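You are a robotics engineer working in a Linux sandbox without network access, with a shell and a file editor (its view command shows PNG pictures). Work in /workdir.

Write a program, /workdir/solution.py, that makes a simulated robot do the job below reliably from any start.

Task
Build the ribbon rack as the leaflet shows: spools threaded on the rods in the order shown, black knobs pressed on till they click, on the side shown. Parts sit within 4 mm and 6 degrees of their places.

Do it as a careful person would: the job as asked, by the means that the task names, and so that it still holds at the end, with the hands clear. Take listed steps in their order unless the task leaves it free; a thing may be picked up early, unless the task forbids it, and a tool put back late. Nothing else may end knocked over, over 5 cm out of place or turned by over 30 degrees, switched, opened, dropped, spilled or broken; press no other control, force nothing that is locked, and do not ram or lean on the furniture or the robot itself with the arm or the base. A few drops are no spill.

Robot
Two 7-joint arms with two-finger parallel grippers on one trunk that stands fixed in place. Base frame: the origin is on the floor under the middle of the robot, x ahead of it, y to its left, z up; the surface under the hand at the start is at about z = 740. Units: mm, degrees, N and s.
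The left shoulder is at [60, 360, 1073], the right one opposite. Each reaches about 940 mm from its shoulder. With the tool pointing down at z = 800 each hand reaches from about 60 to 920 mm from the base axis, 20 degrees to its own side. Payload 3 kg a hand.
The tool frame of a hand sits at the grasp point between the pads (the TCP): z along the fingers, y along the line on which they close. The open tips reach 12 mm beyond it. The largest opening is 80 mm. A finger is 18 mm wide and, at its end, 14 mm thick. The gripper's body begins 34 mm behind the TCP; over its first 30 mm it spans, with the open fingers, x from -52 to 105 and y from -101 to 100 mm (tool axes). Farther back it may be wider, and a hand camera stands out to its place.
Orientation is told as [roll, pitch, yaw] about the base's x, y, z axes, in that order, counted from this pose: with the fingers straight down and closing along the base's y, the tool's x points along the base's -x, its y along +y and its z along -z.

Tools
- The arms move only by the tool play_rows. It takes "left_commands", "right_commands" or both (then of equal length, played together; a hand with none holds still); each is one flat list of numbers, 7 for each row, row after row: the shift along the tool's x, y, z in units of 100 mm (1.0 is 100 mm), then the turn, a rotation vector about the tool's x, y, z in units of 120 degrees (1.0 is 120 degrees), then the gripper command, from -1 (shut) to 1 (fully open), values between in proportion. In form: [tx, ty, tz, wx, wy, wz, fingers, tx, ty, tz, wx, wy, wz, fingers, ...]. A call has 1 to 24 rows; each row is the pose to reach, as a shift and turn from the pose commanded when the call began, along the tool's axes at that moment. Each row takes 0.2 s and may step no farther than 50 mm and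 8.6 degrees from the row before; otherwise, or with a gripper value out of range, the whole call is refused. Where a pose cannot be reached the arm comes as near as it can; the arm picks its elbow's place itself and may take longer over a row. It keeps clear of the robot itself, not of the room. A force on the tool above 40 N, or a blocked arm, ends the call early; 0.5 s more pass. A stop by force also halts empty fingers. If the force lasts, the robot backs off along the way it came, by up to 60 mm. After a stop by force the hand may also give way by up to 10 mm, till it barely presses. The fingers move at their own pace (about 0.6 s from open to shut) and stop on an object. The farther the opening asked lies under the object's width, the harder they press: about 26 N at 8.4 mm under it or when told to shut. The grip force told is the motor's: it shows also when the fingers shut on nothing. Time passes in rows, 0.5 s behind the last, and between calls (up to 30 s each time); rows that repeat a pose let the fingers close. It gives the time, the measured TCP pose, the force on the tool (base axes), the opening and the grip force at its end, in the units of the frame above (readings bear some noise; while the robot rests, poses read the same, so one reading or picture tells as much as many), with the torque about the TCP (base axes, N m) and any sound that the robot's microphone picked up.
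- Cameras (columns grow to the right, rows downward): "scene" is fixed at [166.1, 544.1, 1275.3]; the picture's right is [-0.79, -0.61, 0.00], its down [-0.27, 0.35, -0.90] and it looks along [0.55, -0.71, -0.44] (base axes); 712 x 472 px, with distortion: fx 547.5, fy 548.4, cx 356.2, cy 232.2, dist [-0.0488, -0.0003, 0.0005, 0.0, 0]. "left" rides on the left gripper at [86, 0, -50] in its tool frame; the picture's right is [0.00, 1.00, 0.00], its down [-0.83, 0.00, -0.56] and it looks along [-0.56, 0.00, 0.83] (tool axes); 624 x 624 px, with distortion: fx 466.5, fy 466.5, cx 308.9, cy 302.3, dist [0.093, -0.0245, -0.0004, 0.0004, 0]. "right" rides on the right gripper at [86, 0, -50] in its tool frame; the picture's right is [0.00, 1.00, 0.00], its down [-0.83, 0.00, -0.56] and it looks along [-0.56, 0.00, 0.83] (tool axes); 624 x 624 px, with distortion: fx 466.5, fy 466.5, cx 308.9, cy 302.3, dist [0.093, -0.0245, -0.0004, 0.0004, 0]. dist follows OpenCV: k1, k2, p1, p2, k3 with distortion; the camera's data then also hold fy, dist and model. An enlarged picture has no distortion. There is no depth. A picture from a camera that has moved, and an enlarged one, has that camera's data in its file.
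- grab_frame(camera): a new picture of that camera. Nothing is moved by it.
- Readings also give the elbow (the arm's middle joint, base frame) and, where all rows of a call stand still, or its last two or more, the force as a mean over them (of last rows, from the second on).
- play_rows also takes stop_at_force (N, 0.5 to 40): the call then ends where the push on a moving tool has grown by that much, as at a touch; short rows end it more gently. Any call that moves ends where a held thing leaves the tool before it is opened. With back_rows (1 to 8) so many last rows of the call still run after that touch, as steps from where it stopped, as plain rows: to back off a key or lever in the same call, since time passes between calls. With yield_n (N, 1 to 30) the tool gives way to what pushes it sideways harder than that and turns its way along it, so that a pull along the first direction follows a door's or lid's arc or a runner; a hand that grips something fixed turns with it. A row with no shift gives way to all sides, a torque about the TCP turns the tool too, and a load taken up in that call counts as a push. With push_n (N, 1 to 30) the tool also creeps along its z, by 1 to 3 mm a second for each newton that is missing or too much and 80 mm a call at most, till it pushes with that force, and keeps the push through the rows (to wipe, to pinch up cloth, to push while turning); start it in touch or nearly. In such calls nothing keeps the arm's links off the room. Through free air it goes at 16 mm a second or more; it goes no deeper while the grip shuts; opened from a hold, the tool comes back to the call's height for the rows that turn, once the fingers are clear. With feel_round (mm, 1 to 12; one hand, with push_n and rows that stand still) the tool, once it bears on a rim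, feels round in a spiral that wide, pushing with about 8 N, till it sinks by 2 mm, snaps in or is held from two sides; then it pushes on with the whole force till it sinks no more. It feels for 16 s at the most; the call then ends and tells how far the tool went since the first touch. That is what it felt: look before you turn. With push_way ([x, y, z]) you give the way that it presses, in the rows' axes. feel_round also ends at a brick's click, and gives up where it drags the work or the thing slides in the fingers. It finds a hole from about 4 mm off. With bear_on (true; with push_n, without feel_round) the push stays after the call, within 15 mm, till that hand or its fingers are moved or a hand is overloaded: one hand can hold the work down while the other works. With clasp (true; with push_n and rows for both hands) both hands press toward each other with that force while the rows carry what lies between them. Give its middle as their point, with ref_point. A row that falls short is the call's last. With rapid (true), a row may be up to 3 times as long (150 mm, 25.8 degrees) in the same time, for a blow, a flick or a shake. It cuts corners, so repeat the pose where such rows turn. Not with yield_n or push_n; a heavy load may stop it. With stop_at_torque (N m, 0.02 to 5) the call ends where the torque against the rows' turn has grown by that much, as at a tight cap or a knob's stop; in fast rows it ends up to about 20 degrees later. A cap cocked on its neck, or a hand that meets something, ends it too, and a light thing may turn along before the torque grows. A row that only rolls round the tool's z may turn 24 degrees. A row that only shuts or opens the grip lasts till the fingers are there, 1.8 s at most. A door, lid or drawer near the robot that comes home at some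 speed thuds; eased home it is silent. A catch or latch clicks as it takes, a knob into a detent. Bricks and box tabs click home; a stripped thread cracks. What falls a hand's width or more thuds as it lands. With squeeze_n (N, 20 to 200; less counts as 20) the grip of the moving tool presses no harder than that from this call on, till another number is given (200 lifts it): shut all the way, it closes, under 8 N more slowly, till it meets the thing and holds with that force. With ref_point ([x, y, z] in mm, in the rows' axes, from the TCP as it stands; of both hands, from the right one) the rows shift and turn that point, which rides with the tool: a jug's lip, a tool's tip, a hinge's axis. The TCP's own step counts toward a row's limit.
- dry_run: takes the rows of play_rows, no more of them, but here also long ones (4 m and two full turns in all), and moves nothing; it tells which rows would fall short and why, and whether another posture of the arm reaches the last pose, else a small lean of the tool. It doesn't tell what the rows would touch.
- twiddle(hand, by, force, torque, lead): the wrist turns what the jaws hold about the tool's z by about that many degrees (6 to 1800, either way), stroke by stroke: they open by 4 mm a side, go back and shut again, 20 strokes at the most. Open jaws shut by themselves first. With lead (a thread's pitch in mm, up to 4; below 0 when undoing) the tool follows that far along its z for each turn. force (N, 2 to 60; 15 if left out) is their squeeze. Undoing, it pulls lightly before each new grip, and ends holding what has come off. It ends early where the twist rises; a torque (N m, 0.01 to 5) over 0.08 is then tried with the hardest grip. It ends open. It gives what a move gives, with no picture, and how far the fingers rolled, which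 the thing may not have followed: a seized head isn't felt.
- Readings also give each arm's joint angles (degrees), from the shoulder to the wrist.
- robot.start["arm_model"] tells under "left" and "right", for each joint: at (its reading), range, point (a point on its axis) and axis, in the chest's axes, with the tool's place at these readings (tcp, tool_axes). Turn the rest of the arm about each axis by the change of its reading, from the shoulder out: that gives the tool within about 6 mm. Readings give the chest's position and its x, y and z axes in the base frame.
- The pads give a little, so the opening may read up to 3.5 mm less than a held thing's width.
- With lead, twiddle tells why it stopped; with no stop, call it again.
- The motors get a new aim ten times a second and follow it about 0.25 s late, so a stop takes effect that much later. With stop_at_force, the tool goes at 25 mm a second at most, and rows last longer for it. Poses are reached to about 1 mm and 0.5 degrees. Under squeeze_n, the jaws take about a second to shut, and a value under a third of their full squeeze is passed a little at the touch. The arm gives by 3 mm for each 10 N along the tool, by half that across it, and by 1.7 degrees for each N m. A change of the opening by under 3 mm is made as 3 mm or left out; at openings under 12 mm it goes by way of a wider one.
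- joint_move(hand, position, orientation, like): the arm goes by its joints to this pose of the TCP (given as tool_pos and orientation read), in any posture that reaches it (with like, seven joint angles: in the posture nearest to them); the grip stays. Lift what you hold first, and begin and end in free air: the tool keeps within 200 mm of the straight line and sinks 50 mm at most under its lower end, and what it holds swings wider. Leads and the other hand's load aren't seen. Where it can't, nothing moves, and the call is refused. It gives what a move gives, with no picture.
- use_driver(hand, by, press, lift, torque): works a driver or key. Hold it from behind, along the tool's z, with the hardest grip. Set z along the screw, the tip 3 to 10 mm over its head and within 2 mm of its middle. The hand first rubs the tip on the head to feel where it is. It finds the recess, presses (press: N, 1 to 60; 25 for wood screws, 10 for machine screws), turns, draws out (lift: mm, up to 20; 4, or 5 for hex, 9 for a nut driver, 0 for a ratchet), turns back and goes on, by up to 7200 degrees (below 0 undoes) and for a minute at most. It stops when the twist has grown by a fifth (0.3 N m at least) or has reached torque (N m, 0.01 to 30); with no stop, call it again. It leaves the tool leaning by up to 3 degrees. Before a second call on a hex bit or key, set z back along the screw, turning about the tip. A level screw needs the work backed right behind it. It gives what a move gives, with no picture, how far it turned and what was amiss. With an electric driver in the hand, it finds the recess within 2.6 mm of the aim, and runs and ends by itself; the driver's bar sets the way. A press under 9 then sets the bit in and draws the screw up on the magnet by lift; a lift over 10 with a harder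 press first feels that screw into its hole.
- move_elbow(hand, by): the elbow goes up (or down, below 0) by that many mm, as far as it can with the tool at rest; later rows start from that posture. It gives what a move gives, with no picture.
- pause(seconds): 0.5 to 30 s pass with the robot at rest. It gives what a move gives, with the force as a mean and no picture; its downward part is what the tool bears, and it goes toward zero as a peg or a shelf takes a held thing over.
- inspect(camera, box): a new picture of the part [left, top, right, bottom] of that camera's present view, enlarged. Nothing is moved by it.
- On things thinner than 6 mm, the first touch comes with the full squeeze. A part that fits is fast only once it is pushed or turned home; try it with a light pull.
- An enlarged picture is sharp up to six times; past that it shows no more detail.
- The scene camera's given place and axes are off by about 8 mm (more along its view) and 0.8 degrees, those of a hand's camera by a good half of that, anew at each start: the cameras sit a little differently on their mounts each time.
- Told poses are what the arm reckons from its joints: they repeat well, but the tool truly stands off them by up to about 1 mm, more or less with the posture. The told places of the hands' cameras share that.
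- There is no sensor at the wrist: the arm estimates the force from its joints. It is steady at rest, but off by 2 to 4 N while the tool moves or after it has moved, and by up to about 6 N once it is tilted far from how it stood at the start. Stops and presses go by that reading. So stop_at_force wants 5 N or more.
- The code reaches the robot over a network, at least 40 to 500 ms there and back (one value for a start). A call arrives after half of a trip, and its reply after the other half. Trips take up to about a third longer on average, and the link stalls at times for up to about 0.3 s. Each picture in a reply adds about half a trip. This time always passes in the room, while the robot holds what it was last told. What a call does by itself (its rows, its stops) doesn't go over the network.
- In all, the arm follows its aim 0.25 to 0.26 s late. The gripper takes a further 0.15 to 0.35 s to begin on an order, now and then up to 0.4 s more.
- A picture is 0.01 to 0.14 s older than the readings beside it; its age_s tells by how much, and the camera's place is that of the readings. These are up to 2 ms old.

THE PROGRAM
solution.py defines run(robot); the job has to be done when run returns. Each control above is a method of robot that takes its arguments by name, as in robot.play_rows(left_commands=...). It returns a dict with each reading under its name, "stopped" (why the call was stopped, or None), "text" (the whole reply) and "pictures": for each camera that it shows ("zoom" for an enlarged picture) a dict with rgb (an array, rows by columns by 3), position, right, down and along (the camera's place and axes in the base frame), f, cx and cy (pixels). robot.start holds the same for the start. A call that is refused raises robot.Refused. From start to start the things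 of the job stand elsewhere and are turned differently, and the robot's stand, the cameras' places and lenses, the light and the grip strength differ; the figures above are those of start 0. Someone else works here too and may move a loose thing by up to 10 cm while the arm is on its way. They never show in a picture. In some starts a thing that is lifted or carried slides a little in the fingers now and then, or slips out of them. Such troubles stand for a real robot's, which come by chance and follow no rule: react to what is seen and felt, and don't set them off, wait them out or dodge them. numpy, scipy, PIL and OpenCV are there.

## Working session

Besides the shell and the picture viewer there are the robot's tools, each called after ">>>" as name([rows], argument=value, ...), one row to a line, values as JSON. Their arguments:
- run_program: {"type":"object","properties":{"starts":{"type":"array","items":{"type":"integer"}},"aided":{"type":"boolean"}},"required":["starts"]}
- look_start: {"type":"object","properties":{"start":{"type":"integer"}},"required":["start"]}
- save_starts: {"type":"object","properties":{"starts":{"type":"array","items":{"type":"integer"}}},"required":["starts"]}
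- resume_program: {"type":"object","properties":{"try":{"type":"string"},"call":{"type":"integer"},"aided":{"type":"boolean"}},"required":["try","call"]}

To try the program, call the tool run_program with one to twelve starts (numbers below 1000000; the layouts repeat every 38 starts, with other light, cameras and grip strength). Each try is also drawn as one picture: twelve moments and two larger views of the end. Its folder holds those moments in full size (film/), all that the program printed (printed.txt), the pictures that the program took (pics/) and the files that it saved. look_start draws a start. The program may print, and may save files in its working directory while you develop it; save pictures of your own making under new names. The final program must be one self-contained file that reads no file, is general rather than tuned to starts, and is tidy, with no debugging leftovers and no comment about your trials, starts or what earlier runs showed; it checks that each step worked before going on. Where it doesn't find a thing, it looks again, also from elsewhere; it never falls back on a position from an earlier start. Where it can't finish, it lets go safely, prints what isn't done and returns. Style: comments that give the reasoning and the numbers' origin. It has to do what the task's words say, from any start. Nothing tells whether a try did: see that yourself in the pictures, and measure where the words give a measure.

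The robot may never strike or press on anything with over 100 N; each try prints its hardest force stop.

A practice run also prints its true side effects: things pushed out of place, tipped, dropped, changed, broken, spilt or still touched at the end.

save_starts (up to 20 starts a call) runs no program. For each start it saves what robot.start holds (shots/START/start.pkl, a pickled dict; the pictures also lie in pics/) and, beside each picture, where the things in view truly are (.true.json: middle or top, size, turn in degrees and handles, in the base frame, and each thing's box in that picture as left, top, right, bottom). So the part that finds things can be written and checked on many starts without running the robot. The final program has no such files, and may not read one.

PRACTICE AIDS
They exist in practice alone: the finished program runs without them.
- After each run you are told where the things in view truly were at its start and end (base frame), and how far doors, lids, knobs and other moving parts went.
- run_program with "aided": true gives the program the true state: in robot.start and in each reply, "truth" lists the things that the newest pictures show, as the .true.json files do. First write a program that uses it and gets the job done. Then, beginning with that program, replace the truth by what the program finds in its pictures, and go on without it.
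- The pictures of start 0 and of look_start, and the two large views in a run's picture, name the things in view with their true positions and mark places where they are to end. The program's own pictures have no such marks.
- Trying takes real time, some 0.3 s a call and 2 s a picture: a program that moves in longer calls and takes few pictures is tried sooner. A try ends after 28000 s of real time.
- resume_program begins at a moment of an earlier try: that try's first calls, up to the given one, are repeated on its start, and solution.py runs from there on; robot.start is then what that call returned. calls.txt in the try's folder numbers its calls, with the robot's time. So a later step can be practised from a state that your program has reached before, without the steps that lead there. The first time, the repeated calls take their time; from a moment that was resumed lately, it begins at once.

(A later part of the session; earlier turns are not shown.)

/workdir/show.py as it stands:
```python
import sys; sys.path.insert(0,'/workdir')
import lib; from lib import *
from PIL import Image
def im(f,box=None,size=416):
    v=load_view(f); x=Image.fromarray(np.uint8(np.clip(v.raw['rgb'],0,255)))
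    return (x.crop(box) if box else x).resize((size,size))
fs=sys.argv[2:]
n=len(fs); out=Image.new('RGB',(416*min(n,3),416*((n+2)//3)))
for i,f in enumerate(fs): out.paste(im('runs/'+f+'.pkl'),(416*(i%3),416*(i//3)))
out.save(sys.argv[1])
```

>>> run_program(starts=[13,21,28,29,31,32,33,34,36,37,0,63], aided=true)

```text
start 13: the program ran to its end; ended at 2903 s after 739 calls; force stops 0; side effects: none; picture: runs/051_start13/film.png
truly, at the start (base frame, mm): ribbon rack base middle [779.0, 27.0, 758.0], turned -94.0 degrees; notched rack side middle [756.0, 145.0, 811.0], turned -91.0 degrees; cross rail middle [762.0, 197.0, 759.0], turned -3.0 degrees; ribbon rod middle [575.0, 120.0, 822.0], turned -91.0 degrees; small red ribbon spool middle [715.0, -251.0, 759.0], turned -91.0 degrees; small orange ribbon spool middle [725.0, 265.0, 759.0], turned -91.0 degrees; small yellow ribbon spool middle [618.0, -236.0, 759.0], turned -91.0 degrees; small green ribbon spool middle [516.0, 199.0, 758.0], turned 131.0 degrees; small teal ribbon spool middle [787.0, -263.0, 759.0], turned -91.0 degrees; notched rack side middle [750.0, -131.0, 811.0], turned -91.0 degrees; cross rail middle [720.0, -176.0, 759.0], turned -173.0 degrees; ribbon rod middle [571.0, -100.0, 822.0], turned -91.0 degrees; small blue ribbon spool middle [819.0, 263.0, 759.0], turned -91.0 degrees; small purple ribbon spool middle [622.0, -333.0, 759.0], turned -29.0 degrees; small pink ribbon spool middle [692.0, 356.0, 759.0], turned 180.0 degrees; small white ribbon spool middle [792.0, -335.0, 759.0], turned -7.0 degrees
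truly, at the end (base frame, mm): ribbon rack base middle [705.0, 10.0, 758.0], turned -91.0 degrees; notched rack side middle [707.0, 74.0, 816.0], turned -91.0 degrees; cross rail middle [782.0, 10.0, 874.0], turned -91.0 degrees; ribbon rod middle [732.0, 23.0, 857.0], turned 178.0 degrees; small red ribbon spool middle [715.0, -251.0, 759.0], turned -91.0 degrees; small orange ribbon spool middle [725.0, 265.0, 759.0], turned -91.0 degrees; small yellow ribbon spool middle [618.0, -236.0, 759.0], turned -91.0 degrees; small green ribbon spool middle [516.0, 199.0, 758.0], turned 131.0 degrees; small teal ribbon spool middle [786.0, -263.0, 759.0], turned -91.0 degrees; notched rack side middle [705.0, -52.0, 815.0], turned -91.0 degrees; cross rail middle [630.0, 12.0, 794.0], turned -91.0 degrees; ribbon rod middle [571.0, -100.0, 822.0], turned -91.0 degrees; small blue ribbon spool middle [750.0, 54.0, 859.0], turned -169.0 degrees; small purple ribbon spool middle [749.0, 34.0, 863.0], turned 176.0 degrees; small pink ribbon spool middle [747.0, 12.0, 870.0], turned 109.0 degrees; small white ribbon spool middle [748.0, -10.0, 871.0], turned -24.0 degrees
Trouble: the rod has not found its notches.
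Trouble: as it lies in the fingers, the loaded rod cannot reach its place.
Trouble: the loaded rod is nowhere to be seen.
Trouble: the loaded rod is nowhere to be seen.
Trouble: the loaded rod is nowhere to be seen.
Trouble: the loaded rod is nowhere to be seen.
Trouble: the loaded rod is nowhere to be seen.
Trouble: the loaded rod is nowhere to be seen.
Not done: the upper rod, the red spool, the orange spool, the yellow spool, the green spool, the teal spool, setting the lower knob on, pressing the lower knob home, the lower rod, checking the right side, checking the left side, checking the rear rail, checking the front rail, checking the upper rod.

start 21: the program ran to its end; ended at 1065 s after 495 calls; force stops 0; side effects: none; picture: runs/051_start21/film.png
truly, at the start (base frame, mm): ribbon rack base middle [818.0, -27.0, 758.0], turned -178.0 degrees; notched rack side middle [795.0, 98.0, 811.0], turned -90.0 degrees; cross rail middle [800.0, 150.0, 759.0], turned -2.0 degrees; ribbon rod middle [615.0, 70.0, 822.0], turned -90.0 degrees; small red ribbon spool middle [762.0, -298.0, 759.0], turned -90.0 degrees; small orange ribbon spool middle [762.0, 218.0, 759.0], turned -90.0 degrees; small yellow ribbon spool middle [645.0, -312.0, 759.0], turned 117.0 degrees; small green ribbon spool middle [604.0, 202.0, 759.0], turned 30.0 degrees; small teal ribbon spool middle [856.0, -298.0, 759.0], turned -90.0 degrees; notched rack side middle [795.0, -178.0, 811.0], turned -90.0 degrees; cross rail middle [658.0, -219.0, 759.0], turned -171.0 degrees; ribbon rod middle [615.0, -150.0, 822.0], turned -90.0 degrees; small blue ribbon spool middle [856.0, 218.0, 759.0], turned -90.0 degrees; small purple ribbon spool middle [646.0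, -400.0, 759.0], turned 94.0 degrees; small pink ribbon spool middle [685.0, 292.0, 759.0], turned 103.0 degrees; small white ribbon spool middle [815.0, -380.0, 759.0], turned -90.0 degrees
truly, at the end (base frame, mm): ribbon rack base middle [732.0, -39.0, 758.0], turned 180.0 degrees; notched rack side middle [669.0, -39.0, 815.0], turned 180.0 degrees; cross rail middle [732.0, -115.0, 874.0], turned 0.0 degrees; ribbon rod middle [741.0, -70.0, 848.0], turned -90.0 degrees; small red ribbon spool middle [773.0, -6.0, 801.0], turned -91.0 degrees; small orange ribbon spool middle [753.0, -6.0, 801.0], turned -90.0 degrees; small yellow ribbon spool middle [732.0, -7.0, 801.0], turned 90.0 degrees; small green ribbon spool middle [711.0, -6.0, 801.0], turned 90.0 degrees; small teal ribbon spool middle [690.0, -7.0, 801.0], turned -90.0 degrees; notched rack side middle [794.0, -39.0, 815.0], turned -180.0 degrees; cross rail middle [732.0, 37.0, 794.0], turned 0.0 degrees; ribbon rod middle [742.0, -7.0, 803.0], turned 90.0 degrees; small blue ribbon spool middle [773.0, -70.0, 846.0], turned 90.0 degrees; small purple ribbon spool middle [752.0, -69.0, 846.0], turned -90.0 degrees; small pink ribbon spool middle [731.0, -70.0, 846.0], turned -91.0 degrees; small white ribbon spool middle [709.0, -70.0, 846.0], turned -90.0 degrees

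start 28: the program ran to its end; ended at 941 s after 480 calls; force stops 0; side effects: none; picture: runs/051_start28/film.png
truly, at the start (base frame, mm): ribbon rack base middle [765.0, -97.0, 758.0], turned -89.0 degrees; notched rack side middle [788.0, 41.0, 811.0], turned -89.0 degrees; cross rail middle [720.0, 75.0, 759.0], turned -179.0 degrees; ribbon rod middle [609.0, 11.0, 822.0], turned -89.0 degrees; small red ribbon spool middle [862.0, -441.0, 759.0], turned -115.0 degrees; small orange ribbon spool middle [556.0, 113.0, 759.0], turned -92.0 degrees; small yellow ribbon spool middle [624.0, -331.0, 759.0], turned 90.0 degrees; small green ribbon spool middle [641.0, 147.0, 759.0], turned 5.0 degrees; small teal ribbon spool middle [854.0, -354.0, 759.0], turned -89.0 degrees; notched rack side middle [792.0, -235.0, 811.0], turned -89.0 degrees; cross rail middle [797.0, -287.0, 759.0], turned 3.0 degrees; ribbon rod middle [611.0, -209.0, 822.0], turned -89.0 degrees; small blue ribbon spool middle [858.0, 114.0, 759.0], turned -78.0 degrees; small purple ribbon spool middle [719.0, -438.0, 759.0], turned -89.0 degrees; small pink ribbon spool middle [734.0, 223.0, 759.0], turned 7.0 degrees; small white ribbon spool middle [624.0, -436.0, 759.0], turned -148.0 degrees
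truly, at the end (base frame, mm): ribbon rack base middle [742.0, -97.0, 758.0], turned -89.0 degrees; notched rack side middle [742.0, -35.0, 815.0], turned -89.0 degrees; cross rail middle [667.0, -98.0, 794.0], turned 91.0 degrees; ribbon rod middle [772.0, -86.0, 848.0], turned -179.0 degrees; small red ribbon spool middle [709.0, -56.0, 801.0], turned -36.0 degrees; small orange ribbon spool middle [710.0, -76.0, 801.0], turned -179.0 degrees; small yellow ribbon spool middle [710.0, -96.0, 801.0], turned 1.0 degrees; small green ribbon spool middle [710.0, -117.0, 801.0], turned 0.0 degrees; small teal ribbon spool middle [711.0, -138.0, 801.0], turned 0.0 degrees; notched rack side middle [744.0, -159.0, 815.0], turned -89.0 degrees; cross rail middle [818.0, -95.0, 874.0], turned 91.0 degrees; ribbon rod middle [710.0, -88.0, 803.0], turned -179.0 degrees; small blue ribbon spool middle [772.0, -55.0, 846.0], turned 1.0 degrees; small purple ribbon spool middle [772.0, -76.0, 846.0], turned 1.0 degrees; small pink ribbon spool middle [772.0, -97.0, 846.0], turned 1.0 degrees; small white ribbon spool middle [773.0, -117.0, 846.0], turned 1.0 degrees

start 29: the program ran to its end; ended at 975 s after 461 calls; force stops 0; side effects: none; picture: runs/051_start29/film.png
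truly, at the start (base frame, mm): ribbon rack base middle [765.0, -36.0, 758.0], turned -91.0 degrees; notched rack side middle [792.0, 102.0, 811.0], turned -91.0 degrees; cross rail middle [797.0, 154.0, 759.0], turned -3.0 degrees; ribbon rod middle [611.0, 76.0, 822.0], turned -91.0 degrees; small red ribbon spool middle [755.0, -294.0, 759.0], turned -91.0 degrees; small orange ribbon spool middle [760.0, 222.0, 759.0], turned -91.0 degrees; small yellow ribbon spool middle [627.0, -253.0, 759.0], turned 83.0 degrees; small green ribbon spool middle [560.0, 164.0, 759.0], turned -101.0 degrees; small teal ribbon spool middle [849.0, -295.0, 759.0], turned -91.0 degrees; notched rack side middle [789.0, -174.0, 811.0], turned -91.0 degrees; cross rail middle [793.0, -226.0, 759.0], turned 1.0 degrees; ribbon rod middle [609.0, -144.0, 822.0], turned -91.0 degrees; small blue ribbon spool middle [854.0, 221.0, 759.0], turned -91.0 degrees; small purple ribbon spool middle [631.0, -389.0, 759.0], turned 104.0 degrees; small pink ribbon spool middle [648.0, 270.0, 759.0], turned -140.0 degrees; small white ribbon spool middle [788.0, -388.0, 759.0], turned 17.0 degrees
truly, at the end (base frame, mm): ribbon rack base middle [741.0, -35.0, 758.0], turned -90.0 degrees; notched rack side middle [742.0, 27.0, 815.0], turned -90.0 degrees; cross rail middle [665.0, -35.0, 794.0], turned -90.0 degrees; ribbon rod middle [771.0, -26.0, 848.0], turned 0.0 degrees; small red ribbon spool middle [709.0, 7.0, 801.0], turned 180.0 degrees; small orange ribbon spool middle [709.0, -13.0, 801.0], turned 180.0 degrees; small yellow ribbon spool middle [709.0, -33.0, 801.0], turned 180.0 degrees; small green ribbon spool middle [709.0, -54.0, 801.0], turned 180.0 degrees; small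 teal ribbon spool middle [709.0, -75.0, 801.0], turned 0.0 degrees; notched rack side middle [741.0, -97.0, 815.0], turned -90.0 degrees; cross rail middle [817.0, -36.0, 874.0], turned 90.0 degrees; ribbon rod middle [709.0, -25.0, 803.0], turned 180.0 degrees; small blue ribbon spool middle [771.0, 6.0, 846.0], turned -180.0 degrees; small purple ribbon spool middle [771.0, -14.0, 846.0], turned 0.0 degrees; small pink ribbon spool middle [771.0, -37.0, 846.0], turned 180.0 degrees; small white ribbon spool middle [771.0, -58.0, 846.0], turned 180.0 degrees

start 31: the program ran to its end; ended at 1048 s after 493 calls; force stops 0; side effects: none; picture: runs/051_start31/film.png
truly, at the start (base frame, mm): ribbon rack base middle [720.0, -90.0, 758.0], turned -90.0 degrees; notched rack side middle [745.0, 48.0, 811.0], turned -90.0 degrees; cross rail middle [750.0, 100.0, 759.0], turned -2.0 degrees; ribbon rod middle [565.0, 20.0, 822.0], turned -90.0 degrees; small red ribbon spool middle [694.0, -350.0, 759.0], turned -75.0 degrees; small orange ribbon spool middle [712.0, 168.0, 759.0], turned -90.0 degrees; small yellow ribbon spool middle [615.0, -335.0, 759.0], turned -90.0 degrees; small green ribbon spool middle [570.0, 125.0, 759.0], turned -118.0 degrees; small teal ribbon spool middle [825.0, -341.0, 759.0], turned -79.0 degrees; notched rack side middle [745.0, -228.0, 811.0], turned -90.0 degrees; cross rail middle [750.0, -280.0, 759.0], turned 2.0 degrees; ribbon rod middle [565.0, -200.0, 822.0], turned -90.0 degrees; small blue ribbon spool middle [824.0, 187.0, 759.0], turned -177.0 degrees; small purple ribbon spool middle [636.0, -435.0, 759.0], turned -55.0 degrees; small pink ribbon spool middle [670.0, 250.0, 759.0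], turned -90.0 degrees; small white ribbon spool middle [783.0, -439.0, 759.0], turned 21.0 degrees
truly, at the end (base frame, mm): ribbon rack base middle [697.0, -90.0, 758.0], turned -90.0 degrees; notched rack side middle [697.0, -28.0, 815.0], turned -90.0 degrees; cross rail middle [621.0, -90.0, 794.0], turned -90.0 degrees; ribbon rod middle [728.0, -81.0, 848.0], turned 180.0 degrees; small red ribbon spool middle [665.0, -48.0, 801.0], turned 179.0 degrees; small orange ribbon spool middle [665.0, -68.0, 801.0], turned 179.0 degrees; small yellow ribbon spool middle [665.0, -89.0, 801.0], turned -1.0 degrees; small green ribbon spool middle [665.0, -110.0, 801.0], turned -2.0 degrees; small teal ribbon spool middle [664.0, -131.0, 801.0], turned 179.0 degrees; notched rack side middle [697.0, -152.0, 815.0], turned -90.0 degrees; cross rail middle [773.0, -90.0, 874.0], turned 90.0 degrees; ribbon rod middle [665.0, -80.0, 803.0], turned 180.0 degrees; small blue ribbon spool middle [728.0, -49.0, 846.0], turned 0.0 degrees; small purple ribbon spool middle [728.0, -70.0, 846.0], turned -180.0 degrees; small pink ribbon spool middle [728.0, -92.0, 846.0], turned 0.0 degrees; small white ribbon spool middle [728.0, -113.0, 846.0], turned -179.0 degrees

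start 32: the program ran to its end; ended at 923 s after 486 calls; force stops 0; side effects: none; picture: runs/051_start32/film.png
truly, at the start (base frame, mm): ribbon rack base middle [710.0, -132.0, 758.0], turned -89.0 degrees; notched rack side middle [732.0, 6.0, 811.0], turned -89.0 degrees; cross rail middle [736.0, 58.0, 759.0], turned -1.0 degrees; ribbon rod middle [553.0, -26.0, 822.0], turned -89.0 degrees; small red ribbon spool middle [708.0, -390.0, 759.0], turned -89.0 degrees; small orange ribbon spool middle [696.0, 126.0, 759.0], turned -89.0 degrees; small yellow ribbon spool middle [611.0, -379.0, 759.0], turned -89.0 degrees; small green ribbon spool middle [530.0, 87.0, 759.0], turned 164.0 degrees; small teal ribbon spool middle [802.0, -388.0, 759.0], turned -89.0 degrees; notched rack side middle [738.0, -270.0, 811.0], turned -89.0 degrees; cross rail middle [744.0, -321.0, 759.0], turned 3.0 degrees; ribbon rod middle [558.0, -246.0, 822.0], turned -89.0 degrees; small blue ribbon spool middle [790.0, 128.0, 759.0], turned -89.0 degrees; small purple ribbon spool middle [639.0, -470.0, 759.0], turned 74.0 degrees; small pink ribbon spool middle [556.0, 227.0, 759.0], turned 173.0 degrees; small white ribbon spool middle [810.0, -472.0, 759.0], turned 151.0 degrees
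truly, at the end (base frame, mm): ribbon rack base middle [687.0, -131.0, 758.0], turned -89.0 degrees; notched rack side middle [686.0, -69.0, 815.0], turned -89.0 degrees; cross rail middle [611.0, -133.0, 794.0], turned 92.0 degrees; ribbon rod middle [717.0, -121.0, 848.0], turned -179.0 degrees; small red ribbon spool middle [654.0, -90.0, 801.0], turned 1.0 degrees; small orange ribbon spool middle [654.0, -110.0, 801.0], turned 1.0 degrees; small yellow ribbon spool middle [655.0, -132.0, 801.0], turned -179.0 degrees; small green ribbon spool middle [655.0, -153.0, 801.0], turned -179.0 degrees; small teal ribbon spool middle [655.0, -173.0, 801.0], turned 0.0 degrees; notched rack side middle [688.0, -193.0, 815.0], turned -89.0 degrees; cross rail middle [763.0, -129.0, 874.0], turned 91.0 degrees; ribbon rod middle [655.0, -122.0, 803.0], turned -179.0 degrees; small blue ribbon spool middle [716.0, -89.0, 846.0], turned 1.0 degrees; small purple ribbon spool middle [717.0, -110.0, 846.0], turned -179.0 degrees; small pink ribbon spool middle [717.0, -131.0, 846.0], turned -179.0 degrees; small white ribbon spool middle [718.0, -152.0, 846.0], turned -178.0 degrees
Trouble: the rail is not where it was.

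start 33: the program ran to its end; ended at 1092 s after 552 calls; force stops 0; side effects: none; picture: runs/051_start33/film.png
truly, at the start (base frame, mm): ribbon rack base middle [720.0, -90.0, 758.0], turned -90.0 degrees; notched rack side middle [745.0, 48.0, 811.0], turned -90.0 degrees; cross rail middle [790.0, 122.0, 759.0], turned 37.0 degrees; ribbon rod middle [565.0, 20.0, 822.0], turned -90.0 degrees; small red ribbon spool middle [712.0, -348.0, 759.0], turned -90.0 degrees; small orange ribbon spool middle [496.0, 66.0, 756.0], turned -103.0 degrees; small yellow ribbon spool middle [579.0, -265.0, 759.0], turned 162.0 degrees; small green ribbon spool middle [618.0, 130.0, 759.0], turned -13.0 degrees; small teal ribbon spool middle [800.0, -326.0, 759.0], turned -67.0 degrees; notched rack side middle [745.0, -228.0, 811.0], turned -90.0 degrees; cross rail middle [770.0, -263.0, 759.0], turned -1.0 degrees; ribbon rod middle [565.0, -200.0, 822.0], turned -90.0 degrees; small blue ribbon spool middle [515.0, 166.0, 759.0], turned -55.0 degrees; small purple ribbon spool middle [620.0, -429.0, 759.0], turned -57.0 degrees; small pink ribbon spool middle [609.0, 241.0, 759.0], turned 95.0 degrees; small white ribbon spool middle [819.0, -428.0, 759.0], turned 27.0 degrees
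truly, at the end (base frame, mm): ribbon rack base middle [694.0, -89.0, 758.0], turned -90.0 degrees; notched rack side middle [693.0, -27.0, 815.0], turned -90.0 degrees; cross rail middle [770.0, -89.0, 874.0], turned -90.0 degrees; ribbon rod middle [724.0, -80.0, 848.0], turned 1.0 degrees; small red ribbon spool middle [662.0, -47.0, 801.0], turned 0.0 degrees; small orange ribbon spool middle [662.0, -67.0, 801.0], turned -180.0 degrees; small yellow ribbon spool middle [662.0, -89.0, 801.0], turned 180.0 degrees; small green ribbon spool middle [662.0, -109.0, 801.0], turned -1.0 degrees; small teal ribbon spool middle [662.0, -130.0, 801.0], turned 0.0 degrees; notched rack side middle [694.0, -151.0, 815.0], turned -90.0 degrees; cross rail middle [618.0, -89.0, 794.0], turned 90.0 degrees; ribbon rod middle [662.0, -79.0, 803.0], turned -180.0 degrees; small blue ribbon spool middle [724.0, -48.0, 846.0], turned 1.0 degrees; small purple ribbon spool middle [724.0, -68.0, 846.0], turned -180.0 degrees; small pink ribbon spool middle [724.0, -90.0, 846.0], turned 0.0 degrees; small white ribbon spool middle [724.0, -112.0, 846.0], turned -179.0 degrees
Trouble: the rail does not lie as it seemed to.
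Trouble: the fingers did not shut squarely on the rail.
Trouble: the fingers did not shut squarely on the rail.
Trouble: the rail has slipped out of the right hand.

start 34: the program ran to its end; ended at 1301 s after 589 calls; force stops 0; side effects: none; picture: runs/051_start34/film.png
truly, at the start (base frame, mm): ribbon rack base middle [721.0, -92.0, 758.0], turned -89.0 degrees; notched rack side middle [743.0, 47.0, 811.0], turned -89.0 degrees; cross rail middle [747.0, 99.0, 759.0], turned -1.0 degrees; ribbon rod middle [564.0, 16.0, 822.0], turned -89.0 degrees; small red ribbon spool middle [730.0, -354.0, 759.0], turned -92.0 degrees; small orange ribbon spool middle [708.0, 166.0, 759.0], turned -89.0 degrees; small yellow ribbon spool middle [638.0, -334.0, 759.0], turned -90.0 degrees; small green ribbon spool middle [598.0, 107.0, 759.0], turned -156.0 degrees; small teal ribbon spool middle [811.0, -348.0, 759.0], turned -89.0 degrees; notched rack side middle [748.0, -229.0, 811.0], turned -89.0 degrees; cross rail middle [719.0, -270.0, 759.0], turned -179.0 degrees; ribbon rod middle [568.0, -204.0, 822.0], turned -89.0 degrees; small blue ribbon spool middle [802.0, 168.0, 759.0], turned -89.0 degrees; small purple ribbon spool middle [667.0, -444.0, 759.0], turned 65.0 degrees; small pink ribbon spool middle [603.0, 250.0, 759.0], turned 63.0 degrees; small white ribbon spool middle [772.0, -431.0, 759.0], turned -89.0 degrees
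truly, at the end (base frame, mm): ribbon rack base middle [694.0, -91.0, 758.0], turned -88.0 degrees; notched rack side middle [692.0, -29.0, 815.0], turned -88.0 degrees; cross rail middle [770.0, -89.0, 874.0], turned 92.0 degrees; ribbon rod middle [725.0, -81.0, 848.0], turned -178.0 degrees; small red ribbon spool middle [660.0, -53.0, 801.0], turned -177.0 degrees; small orange ribbon spool middle [661.0, -74.0, 801.0], turned -178.0 degrees; small yellow ribbon spool middle [662.0, -94.0, 801.0], turned 2.0 degrees; small green ribbon spool middle [663.0, -114.0, 801.0], turned -178.0 degrees; small teal ribbon spool middle [664.0, -134.0, 801.0], turned 2.0 degrees; notched rack side middle [697.0, -153.0, 815.0], turned -88.0 degrees; cross rail middle [619.0, -94.0, 794.0], turned -88.0 degrees; ribbon rod middle [661.0, -82.0, 803.0], turned -178.0 degrees; small blue ribbon spool middle [724.0, -50.0, 846.0], turned 2.0 degrees; small purple ribbon spool middle [724.0, -70.0, 846.0], turned -178.0 degrees; small pink ribbon spool middle [725.0, -92.0, 846.0], turned -178.0 degrees; small white ribbon spool middle [726.0, -113.0, 846.0], turned 2.0 degrees
Trouble: the loaded rod is not seen to have gone home.
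Trouble: the loaded rod is not where it was.
Trouble: the loaded rod is not where it was.

start 36: the program ran to its end; ended at 911 s after 468 calls; force stops 0; side effects: none; picture: runs/051_start36/film.png
truly, at the start (base frame, mm): ribbon rack base middle [713.0, -44.0, 758.0], turned -89.0 degrees; notched rack side middle [736.0, 94.0, 811.0], turned -89.0 degrees; cross rail middle [740.0, 146.0, 759.0], turned -1.0 degrees; ribbon rod middle [556.0, 63.0, 822.0], turned -89.0 degrees; small red ribbon spool middle [710.0, -303.0, 759.0], turned -89.0 degrees; small orange ribbon spool middle [701.0, 213.0, 759.0], turned -89.0 degrees; small yellow ribbon spool middle [573.0, -321.0, 759.0], turned 76.0 degrees; small green ribbon spool middle [593.0, 150.0, 759.0], turned 178.0 degrees; small teal ribbon spool middle [804.0, -301.0, 759.0], turned -89.0 degrees; notched rack side middle [741.0, -182.0, 811.0], turned -89.0 degrees; cross rail middle [746.0, -234.0, 759.0], turned 3.0 degrees; ribbon rod middle [560.0, -157.0, 822.0], turned -89.0 degrees; small blue ribbon spool middle [795.0, 215.0, 759.0], turned -89.0 degrees; small purple ribbon spool middle [669.0, -385.0, 759.0], turned -89.0 degrees; small pink ribbon spool middle [584.0, 278.0, 759.0], turned -157.0 degrees; small white ribbon spool middle [764.0, -384.0, 759.0], turned -89.0 degrees
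truly, at the end (base frame, mm): ribbon rack base middle [690.0, -44.0, 758.0], turned -89.0 degrees; notched rack side middle [690.0, 18.0, 815.0], turned -89.0 degrees; cross rail middle [615.0, -46.0, 794.0], turned -89.0 degrees; ribbon rod middle [721.0, -35.0, 848.0], turned -179.0 degrees; small red ribbon spool middle [658.0, -3.0, 801.0], turned 0.0 degrees; small orange ribbon spool middle [658.0, -23.0, 801.0], turned -179.0 degrees; small yellow ribbon spool middle [658.0, -44.0, 801.0], turned 1.0 degrees; small green ribbon spool middle [659.0, -65.0, 801.0], turned 180.0 degrees; small teal ribbon spool middle [659.0, -86.0, 801.0], turned 0.0 degrees; notched rack side middle [692.0, -107.0, 815.0], turned -89.0 degrees; cross rail middle [767.0, -43.0, 874.0], turned 91.0 degrees; ribbon rod middle [658.0, -35.0, 803.0], turned -179.0 degrees; small blue ribbon spool middle [721.0, -3.0, 846.0], turned 1.0 degrees; small purple ribbon spool middle [721.0, -23.0, 846.0], turned 1.0 degrees; small pink ribbon spool middle [721.0, -45.0, 846.0], turned -179.0 degrees; small white ribbon spool middle [721.0, -66.0, 846.0], turned 1.0 degrees

start 37: the program ran to its end; ended at 1296 s after 566 calls; force stops 0; side effects: none; picture: runs/051_start37/film.png
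truly, at the start (base frame, mm): ribbon rack base middle [720.0, -140.0, 758.0], turned -90.0 degrees; notched rack side middle [745.0, -2.0, 811.0], turned -90.0 degrees; cross rail middle [750.0, 50.0, 759.0], turned -2.0 degrees; ribbon rod middle [565.0, -30.0, 822.0], turned -90.0 degrees; small red ribbon spool middle [712.0, -398.0, 759.0], turned -90.0 degrees; small orange ribbon spool middle [506.0, 58.0, 758.0], turned -97.0 degrees; small yellow ribbon spool middle [591.0, -459.0, 759.0], turned 35.0 degrees; small green ribbon spool middle [528.0, 153.0, 759.0], turned 38.0 degrees; small teal ribbon spool middle [806.0, -398.0, 759.0], turned -90.0 degrees; notched rack side middle [745.0, -278.0, 811.0], turned -90.0 degrees; cross rail middle [672.0, -334.0, 759.0], turned 1.0 degrees; ribbon rod middle [565.0, -250.0, 822.0], turned -90.0 degrees; small blue ribbon spool middle [719.0, 135.0, 759.0], turned -107.0 degrees; small purple ribbon spool middle [680.0, -496.0, 759.0], turned 167.0 degrees; small pink ribbon spool middle [630.0, 201.0, 759.0], turned 172.0 degrees; small white ribbon spool middle [773.0, -473.0, 759.0], turned 9.0 degrees
truly, at the end (base frame, mm): ribbon rack base middle [696.0, -139.0, 758.0], turned -89.0 degrees; notched rack side middle [696.0, -77.0, 815.0], turned -89.0 degrees; cross rail middle [620.0, -140.0, 794.0], turned -90.0 degrees; ribbon rod middle [726.0, -129.0, 848.0], turned -179.0 degrees; small red ribbon spool middle [564.0, -250.0, 790.0], turned -45.0 degrees; small orange ribbon spool middle [565.0, -250.0, 810.0], turned 85.0 degrees; small yellow ribbon spool middle [566.0, -250.0, 830.0], turned -57.0 degrees; small green ribbon spool middle [565.0, -250.0, 850.0], turned 143.0 degrees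; small teal ribbon spool middle [564.0, -249.0, 870.0], turned 90.0 degrees; notched rack side middle [697.0, -201.0, 815.0], turned -89.0 degrees; ribbon rod middle [565.0, -250.0, 822.0], turned -90.0 degrees; small blue ribbon spool middle [726.0, -97.0, 846.0], turned -179.0 degrees; small pink ribbon spool middle [726.0, -139.0, 846.0], turned 1.0 degrees; small white ribbon spool middle [726.0, -160.0, 846.0], turned -179.0 degrees; small black ribbon spool middle [726.0, -181.0, 846.0], turned 0.0 degrees; black rod knob middle [727.0, -207.0, 848.0], turned -180.0 degrees
Trouble: the blue has slipped out of the left hand.
Trouble: the yellow is not where it was.
Trouble: the knob has slipped out of the right hand.
Trouble: no grip takes the knob to its place.
Trouble: no grip takes the knob to its place.
Trouble: no grip takes the knob to its place.
Trouble: no grip takes the knob to its place.
Trouble: no grip takes the knob to its place.
Trouble: no grip takes the knob to its place.
Trouble: no grip takes the knob to its place.
Not done: setting the lower knob on, pressing the lower knob home, the lower rod, checking the right side, checking the left side, checking the rear rail, checking the front rail, checking the upper rod.

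start 0: the program ran to its end; ended at 986 s after 457 calls; force stops 0; side effects: none; picture: runs/051_start0/film.png
truly, at the start (base frame, mm): ribbon rack base middle [759.0, -122.0, 758.0], turned 97.0 degrees; notched rack side middle [795.0, -2.0, 811.0], turned -90.0 degrees; cross rail middle [800.0, 50.0, 759.0], turned -2.0 degrees; ribbon rod middle [615.0, -30.0, 822.0], turned -90.0 degrees; small red ribbon spool middle [721.0, -493.0, 759.0], turned 163.0 degrees; small orange ribbon spool middle [551.0, 91.0, 757.0], turned 91.0 degrees; small yellow ribbon spool middle [654.0, -353.0, 759.0], turned -94.0 degrees; small green ribbon spool middle [655.0, 59.0, 759.0], turned -24.0 degrees; small teal ribbon spool middle [856.0, -398.0, 759.0], turned -90.0 degrees; notched rack side middle [795.0, -278.0, 811.0], turned -90.0 degrees; cross rail middle [800.0, -330.0, 759.0], turned 2.0 degrees; ribbon rod middle [615.0, -250.0, 822.0], turned -90.0 degrees; small blue ribbon spool middle [856.0, 118.0, 759.0], turned -90.0 degrees; small purple ribbon spool middle [636.0, -494.0, 759.0], turned 74.0 degrees; small pink ribbon spool middle [600.0, 177.0, 759.0], turned 119.0 degrees; small white ribbon spool middle [815.0, -480.0, 759.0], turned -90.0 degrees
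truly, at the end (base frame, mm): ribbon rack base middle [747.0, -139.0, 758.0], turned 90.0 degrees; notched rack side middle [747.0, -77.0, 815.0], turned -90.0 degrees; cross rail middle [671.0, -140.0, 794.0], turned -90.0 degrees; ribbon rod middle [778.0, -130.0, 848.0], turned -180.0 degrees; small red ribbon spool middle [715.0, -98.0, 801.0], turned 0.0 degrees; small orange ribbon spool middle [715.0, -118.0, 801.0], turned 0.0 degrees; small yellow ribbon spool middle [715.0, -140.0, 801.0], turned 0.0 degrees; small green ribbon spool middle [715.0, -161.0, 801.0], turned 180.0 degrees; small teal ribbon spool middle [715.0, -181.0, 801.0], turned 0.0 degrees; notched rack side middle [747.0, -202.0, 815.0], turned -90.0 degrees; cross rail middle [823.0, -139.0, 874.0], turned 90.0 degrees; ribbon rod middle [715.0, -130.0, 803.0], turned 180.0 degrees; small blue ribbon spool middle [777.0, -98.0, 846.0], turned -180.0 degrees; small purple ribbon spool middle [777.0, -118.0, 846.0], turned -180.0 degrees; small pink ribbon spool middle [778.0, -139.0, 846.0], turned -180.0 degrees; small white ribbon spool middle [778.0, -161.0, 846.0], turned 0.0 degrees
Trouble: the white is not where it was.

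start 63: the program ran to its end; ended at 1096 s after 496 calls; force stops 1, the hardest at 46 N; side effects: none; picture: runs/051_start63/film.png
truly, at the start (base frame, mm): ribbon rack base middle [770.0, -40.0, 758.0], turned -90.0 degrees; notched rack side middle [795.0, 98.0, 811.0], turned -90.0 degrees; cross rail middle [800.0, 150.0, 759.0], turned -2.0 degrees; ribbon rod middle [615.0, 70.0, 822.0], turned -90.0 degrees; small red ribbon spool middle [762.0, -298.0, 759.0], turned -90.0 degrees; small orange ribbon spool middle [624.0, 170.0, 759.0], turned -158.0 degrees; small yellow ribbon spool middle [643.0, -359.0, 759.0], turned -112.0 degrees; small green ribbon spool middle [549.0, 67.0, 757.0], turned 29.0 degrees; small teal ribbon spool middle [875.0, -286.0, 759.0], turned 96.0 degrees; notched rack side middle [795.0, -178.0, 811.0], turned -90.0 degrees; cross rail middle [800.0, -230.0, 759.0], turned 2.0 degrees; ribbon rod middle [615.0, -150.0, 822.0], turned -90.0 degrees; small blue ribbon spool middle [856.0, 218.0, 759.0], turned -90.0 degrees; small purple ribbon spool middle [720.0, -380.0, 759.0], turned -90.0 degrees; small pink ribbon spool middle [634.0, 256.0, 759.0], turned 173.0 degrees; small white ribbon spool middle [857.0, -372.0, 759.0], turned 144.0 degrees
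truly, at the end (base frame, mm): ribbon rack base middle [746.0, -39.0, 758.0], turned -90.0 degrees; notched rack side middle [746.0, 23.0, 815.0], turned -90.0 degrees; cross rail middle [671.0, -40.0, 794.0], turned -90.0 degrees; ribbon rod middle [777.0, -30.0, 848.0], turned 0.0 degrees; small red ribbon spool middle [714.0, 3.0, 801.0], turned -179.0 degrees; small orange ribbon spool middle [714.0, -17.0, 801.0], turned -179.0 degrees; small yellow ribbon spool middle [714.0, -38.0, 801.0], turned 1.0 degrees; small green ribbon spool middle [714.0, -59.0, 801.0], turned -179.0 degrees; small teal ribbon spool middle [715.0, -80.0, 801.0], turned 1.0 degrees; notched rack side middle [747.0, -101.0, 815.0], turned -90.0 degrees; cross rail middle [822.0, -39.0, 874.0], turned 90.0 degrees; ribbon rod middle [714.0, -28.0, 803.0], turned -179.0 degrees; small blue ribbon spool middle [777.0, 2.0, 846.0], turned -180.0 degrees; small purple ribbon spool middle [777.0, -19.0, 846.0], turned -180.0 degrees; small pink ribbon spool middle [777.0, -42.0, 846.0], turned 0.0 degrees; small white ribbon spool middle [778.0, -62.0, 846.0], turned 0.0 degrees
```

```bash
cd /workdir; N=$(grep -n "pick loaded rod" runs/051_start13/log.txt | head -1 | cut -d: -f1); sed -n "$((N)),$((N+95))p" runs/051_start13/log.txt | cut -c1-230 | grep -v "ratio\|peaks"; grep -n "FIT side\|FIT rail\|SLIDE\|DRAW" runs/051_start13/log.txt | cut -c1-250
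```

```text
pick loaded rod right cost 4.2 [  0.   1.  92.  69. -69.  69.] 72 tool z [ 0.87 -0.5  -0.  ] t 417.7
  swing left [ 450.6  427.5 1030.1] err [-0.6 -0.6 -0.1 -0.1  0.1  0. ] gap 0.0 [ -8 -24  -2 150  -1  54  -9] dq 0.5 t 542.5 
  swing right [ 520.2 -286.4 1000.5] err [ 0.6 -0.4  0.   0.1  0.  -0.1] gap 62.6 [ 18  -2  -1 131 -25  66 -20] dq 3.4 t 546.6 
  swing right [ 560.  -101.8  975.7] err [ 0.1  0.1 -0.1 -0.1  0.1 -0.2] gap 62.6 [ 50  21  -7 112 -51  79 -33] dq 1.5 t 548.3 
  swing right [477.6 157.9 971. ] err [-0.   0.7  0.2 -0.1 -0.1 -0. ] gap 62.6 [ 80  44 -13  92 -76  91 -46] dq 0.9 t 550.0 
  swing right [507.9 158.3 840.7] err [-0.3  0.2  0.3  0.  -0.   0. ] gap 62.6 [ 76  62 -12  80 -76  88 -40] dq 0.9 t 552.1 
  fingers right 72 -> 71.6 grip 0.0 F [ 0.8 -3.4 -0.3] 
  view v071 call 282 seen-aim [-0.83  0.47 -0.53] [0.05 0.05 0.03]
   confirm loaded rod support 0.73 share 0.97 True moved [ 1.4 -2.4  0.2  0.1 -0.3 -0. ] at [576.3 120.1 832.7]
   confirm red support 0.83 share 0.97 True moved [ 2.1 -1.5 -0.  -0.   0.   0. ] at [ 716.9 -253.4  759. ]
   confirm teal support 0.85 share 0.96 True moved [ 2.4 -1.9 -0.   0.   0.  -0. ] at [ 788.9 -265.4  759. ]
  rows right [540.6 140.  841.4] err [ 0.2  0.6  0.2  0.   0.1 -0.2] F [-1.7 -2.3  0.2] gap 71.6 [ 74  61 -13  81 -77  85 -40] {'stop_at_force': 10.0} 
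  view v072 call 284 seen-aim [-0.73 -0.35 -0.14] [-0.22  0.09  0.03]
   confirm loaded rod support 0.73 share 0.96 True moved [ 0.4  1.5  0.1 -0.1 -0.1 -0. ] at [574.8 121.2 832.8]
   confirm teal support 0.88 share 0.98 True moved [-0.3 -0.  -0.   0.   0.  -0. ] at [ 788.6 -265.5  759. ]
  rows right [573.6 121.6 841.2] err [-0.1  0.3 -0.3 -0.1  0.   0. ] F [-3.6 -2.3  1.4] gap 71.6 [ 71  61 -15  81 -79  82 -39] {'stop_at_force': 10.0} 
  fingers right 0 -> 54.9 grip 41.7 F [-3.6 -2.4  1.4] 
TIP 7 y 1.0
  rows right [574.  121.6 904.6] err [ 0.2  0.1 -0.2  0.2 -0.  -0. ] F [ 0.2 -1.1 -1.3] gap 55.3 [ 49  37   2  94 -49  54 -68]  {'heard': 'pop, thud'}
  view v073 call 288 seen-aim [-0.14  0.13  0.18] [ 0.06 -0.03  0.05]
   hold loaded rod support 0.21 moved [ 0.06  0.3  -2.24 -0.01 -0.34  0.38]
   hold loaded rod support 0.16 moved [-36.71  -0.36   3.79  -0.21 -10.5    1.05]
   hold loaded rod support 0.16 moved [-33.32   0.15   3.06  -0.01 -13.71   0.01]
   hold loaded rod support 0.18 moved [-8.5   0.3  -2.97  0.03 -5.08 -0.47]
   hold loaded rod support 0.15 moved [-5.35 -0.13  4.42 -0.01 -6.18  0.14]
   hold loaded rod support 0.07 moved [ 4.42  0.37  5.46  0.   -7.59 -0.16]
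   hold loaded rod support 0.07 moved [15.66  0.18  6.98 -0.05 -5.7   0.52]
   hold loaded rod support 0.1 moved [30.46  0.15  8.62 -0.01 -2.61  0.29]
  swing right [668.6 -63.  960.6] err [ 0.4 -0.   0.1 -0.2 -0.1 -0.1] gap 54.9 [ 22  22   6 113 -72  30 -32] dq 0.7 t 568.0 
  swing right [731.4  -0.3 940. ] err [-0.2  0.2 -0.1  0.1 -0.1 -0. ] gap 54.9 [ 13  37  18  96 -89  28  10] dq 0.3 t 569.7 
  view v074 call 291 seen-aim [-0.39  0.24 -0.19] [ 0.12 -0.05  0.13]
   hold loaded rod support 0.18 moved [ 1.27 -0.89  1.82  0.   -2.51  0.2 ]
   hold loaded rod support 0.13 moved [-40.85  -0.77   3.59   0.13   4.19   2.18]
   hold loaded rod support 0.12 moved [-28.38   0.16  -6.57   0.04 -10.39  -0.23]
   hold loaded rod support 0.0 moved [-14.49  -0.    -1.03  -0.    12.36  -0.01]
   hold loaded rod support 0.17 moved [ -7.12   0.1    9.31   0.2  -12.84  -0.92]
   hold loaded rod support 0.1 moved [ 9.79 -0.2   4.17 -0.1  -7.85  0.84]
   hold loaded rod support 0.24 moved [19.66  0.27 -4.09 -0.09 -7.44  0.72]
   hold loaded rod support 0.23 moved [36.27 -0.13 -2.08 -0.06 -6.12  0.83]
   confirm base support 0.63 share 0.09 True moved [-0.2 -1.  -0.4 -0.2  0.1  0.4] at [704.7   9.4 757.6]
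  rows right [731.2  -2.6 910.4] err [-0.2  0.1 -0.2  0.2  0.2 -0. ] F [-0.3 -1.1  0. ] gap 54.9 [ 14  40  17  95 -92  28  14] {'stop_at_force': 7} 
  view v075 call 293 seen-aim [-0.51  0.12  0.02] [-0.12 -0.13 -0.04]
   hold loaded rod support 0.33 moved [-2.08 -0.25 -4.29  0.   -1.69 -0.  ]
   hold loaded rod support 0.15 moved [-42.1    0.78  10.52   0.08   8.71   0.96]
   hold loaded rod support 0.17 moved [-27.03   0.19  -8.93   0.01 -11.71  -0.11]
   hold loaded rod support 0.05 moved [-16.99  -0.04  -0.24  -0.03  12.94  -0.16]
   hold loaded rod support 0.39 moved [ 0.91  0.23 -9.75 -0.14 -9.39  0.81]
   hold loaded rod support 0.32 moved [15.55 -0.75 -7.17  0.04 -0.28 -0.87]
   hold loaded rod support 0.11 moved [28.83 -0.14  6.83 -0.01 -6.17  0.11]
   hold loaded rod support 0.22 moved [38.87 -1.17 -9.17  0.14 -6.03 -1.16]
   confirm base support 0.69 share 0.08 True moved [-0.1  0.2 -0.2 -0.1  0.1  0.2] at [704.5   9.6 757.8]
  rows right [731.8  -2.9 887.6] err [ 0.1 -0.   0.5 -0.1 -0.2 -0.1] F [-1.8 -1.1  2.1] gap 54.9 [ 15  42  16  94 -95  27  16] {'stop_at_force': 7} 
  view v076 call 295 seen-aim [ 0.01 -0.17 -0.32] [0.08 0.17 0.26]
   hold loaded rod support 0.29 moved [ 1.45 -0.03  0.42  0.01 -2.15 -0.28]
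   hold loaded rod support 0.17 moved [-41.72   0.21   1.08  -0.05   0.52   1.8 ]
   hold loaded rod support 0.16 moved [-26.42  -0.14   6.72  -0.    -8.98   0.01]
   hold loaded rod support 0.06 moved [-17.77  -0.12  -2.64  -0.06  11.02  -0.35]
   hold loaded rod support 0.32 moved [  0.07   0.22 -10.13   0.09 -11.86  -0.47]
   hold loaded rod support 0.09 moved [ 7.43  0.28  7.4  -0.01 -3.18 -0.14]
   hold loaded rod support 0.12 moved [30.79  0.4   6.36 -0.13 -9.57  0.76]
   hold loaded rod support 0.13 moved [34.01  0.46  9.27 -0.08 -5.35  0.86]
   confirm base support 0.66 share 0.1 True moved [-0.5 -0.5 -0.6  0.   0.   0.4] at [704.    9.1 757.4]
  rows right [731.5  -2.4 884. ] err [ -0.9 -14.5 -12.4  -0.3   0.4  -0.1] F [-1.  -0.6  3.4] gap 55.4 [ 15  43  16  94 -95  28  16] {'stop_at_force': 7} {'stopped': 'stopped in row 5 (right hand): the force on the tool changed by
ROD left 0 18.6 [ 28.   83.5 116. ] [-0.  0. 75.]
  rows right [730.5  -2.7 921.4] err [ 0.4  0.6 -0.5  0.1 -0.1  0.1] F [-2.3 -2.4 -1.4] gap 55.1 [ 14  38  17  96 -91  28  12]  
  view v077 call 298 seen-aim [-1.02 -0.79 -0.19] [ 0.25 -0.06  0.04]
   hold loaded rod support 0.33 moved [-1.95 -0.14 -1.12 -0.01 -3.33  0.19]
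   hold loaded rod support 0.21 moved [-40.6    0.89  -4.33  -0.1   -1.25   1.2 ]
   hold loaded rod support 0.16 moved [-27.9   -0.16   1.02  -0.11 -14.43   0.4 ]
   hold loaded rod support 0.07 moved [-16.95   0.01  -4.32  -0.01   4.84  -0.12]
   hold loaded rod support 0.27 moved [ 4.69 -0.43  6.6  -0.01  5.43 -0.28]
   hold loaded rod support 0.09 moved [ 10.16  -0.05   2.12   0.07 -10.31  -0.38]
   hold loaded rod support 0.14 moved [24.67 -0.12 -7.38  0.01 -1.58 -0.04]
   hold loaded rod support 0.25 moved [41.52 -0.44 -5.33 -0.01  0.54 -0.89]
   confirm base support 0.65 share 0.08 True moved [-0.4  0.1  0.2 -0.2 -0.  -0.2] at [703.6   9.3 758.2]
  rows right [729.5  -0.5 910.4] err [ 0.2  0.9 -0.3  0.4 -0.1  0.1] F [-2.  -0.6  0.9] gap 55.1 [ 15  40  16  95 -93  28  15] {'stop_at_force': 7} 
  view v078 call 300 seen-aim [-0.92 -0.47 -0.61] [ 0.19 -0.42  0.06]
   hold loaded rod support 0.35 moved [-3.2   0.71  3.85 -0.   -1.23 -0.35]
   hold loaded rod support 0.19 moved [-41.57   0.11   1.24   0.04   3.1    1.6 ]
   hold loaded rod support 0.13 moved [-33.13  -0.97  -1.99   0.02 -17.04   0.06]
   hold loaded rod support 0.08 moved [-16.9    0.03  -3.88   0.     4.96   0.06]
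   hold loaded rod support 0.26 moved [ -1.02  -1.02 -10.85   0.06 -11.76  -0.05]
   hold loaded rod support 0.3 moved [  9.02   0.1  -10.48  -0.01   1.08  -0.21]
   hold loaded rod support 0.11 moved [23.26 -0.3  -2.37 -0.01  2.34 -0.43]
   hold loaded rod support 0.22 moved [40.77 -0.64 -8.32  0.01  0.   -0.44]
   confirm base support 0.69 share 0.09 True moved [ 0.7  0.1 -0.5 -0.2  0.  -0. ] at [704.3   9.4 757.5]
  rows right [730.6  -0.3 887.2] err [ 0.2  0.8 -0.2  0.5 -0.1  0.1] F [-2.5 -2.2 -0.7] gap 55.1 [ 16  42  15  94 -96  28  18] {'stop_at_force': 7} 
  view v079 call 302 seen-aim [-1.14 -0.33 -0.43] [ 0.23 -0.5   0.05]
   hold loaded rod support 0.25 moved [ 2.22  1.33  3.01 -0.   -1.92 -0.49]
   hold loaded rod support 0.19 moved [-40.24   0.14   1.41   0.02   2.56   1.97]
   hold loaded rod support 0.17 moved [-27.4    0.06   4.7   -0.02 -10.91   0.11]
   hold loaded rod support 0.09 moved [-13.6    0.13   0.56  -0.    -0.2   -0.17]
   hold loaded rod support 0.11 moved [ 1.28 -0.07  0.49 -0.07 -8.48  0.45]
335:DRAW left [-30.   0.  33.   0. 180.   0.] [-51. -12.   1.]
390:SLIDE [ 0.6  0.1  0.5 -0.1  0.1 -0.2]
396:FIT side 1 support 0.72 [-0.3  0.1  0.2  0.6 -0.1  0.2] True [('rack side', [756.0, 145.0, 811.0], -91.0, 0), ('rack side', [705.0, -53.0, 815.0], -91.0, 0)]
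438:FIT side 1 support 0.74 [ 0.4 -0.6  0.7  0.5  0.3  0. ] True [('rack side', [707.0, 73.0, 815.0], -91.0, 0), ('rack side', [704.0, -52.0, 815.0], -91.0, 0)]
484:FIT rail 1 support 0.85 [ -1.5  -1.    0.3   0.1   1.4 179.5] True [('ross rail', [782.0, 9.0, 874.0], -91.0, 0), ('ross rail', [720.0, -176.0, 759.0], -173.0, 0)]
526:FIT rail 1 support 0.98 [-0.5 -0.6 -0.5 -1.2  0.1 -0.1] True [('ross rail', [782.0, 9.0, 874.0], -91.0, 0), ('ross rail', [629.0, 12.0, 794.0], -91.0, 0)]
```

```bash
cd /workdir && grep -n "pop" runs/0[3-5]*/log.txt | cut -c1-260; grep -n "PRESS" runs/051_start13/log.txt runs/050_start25/log.txt;  python show.py v/a.png 051_start13/v070 051_start13/v072 051_start13/v073 051_start13/v074 051_start13/v076 051_start13/v085
```

```text
runs/050_start25/log.txt:835:  swing left [614.7  66.8 905.1] err [-54.3 -78.9  62.1  14.1  -9.9 -62.4] gap 8.7 [ 43  25  -9 113 -50  46 -64] dq 50.6 t 657.0 {'stopped': 'stopped (left hand): the held thing left the tool; the commanded pose is now the measured
runs/051_start13/log.txt:777:  rows right [574.  121.6 904.6] err [ 0.2  0.1 -0.2  0.2 -0.  -0. ] F [ 0.2 -1.1 -1.3] gap 55.3 [ 49  37   2  94 -49  54 -68]  {'heard': 'pop, thud'}
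runs/051_start13/log.txt:752:PRESS -0.28339341276443974 [-0.8, 1.2, 26.9] ['snap']
runs/050_start25/log.txt:815:PRESS -0.43261910585988517 [-1.9, 2.8, 26.7] ['snap']
```

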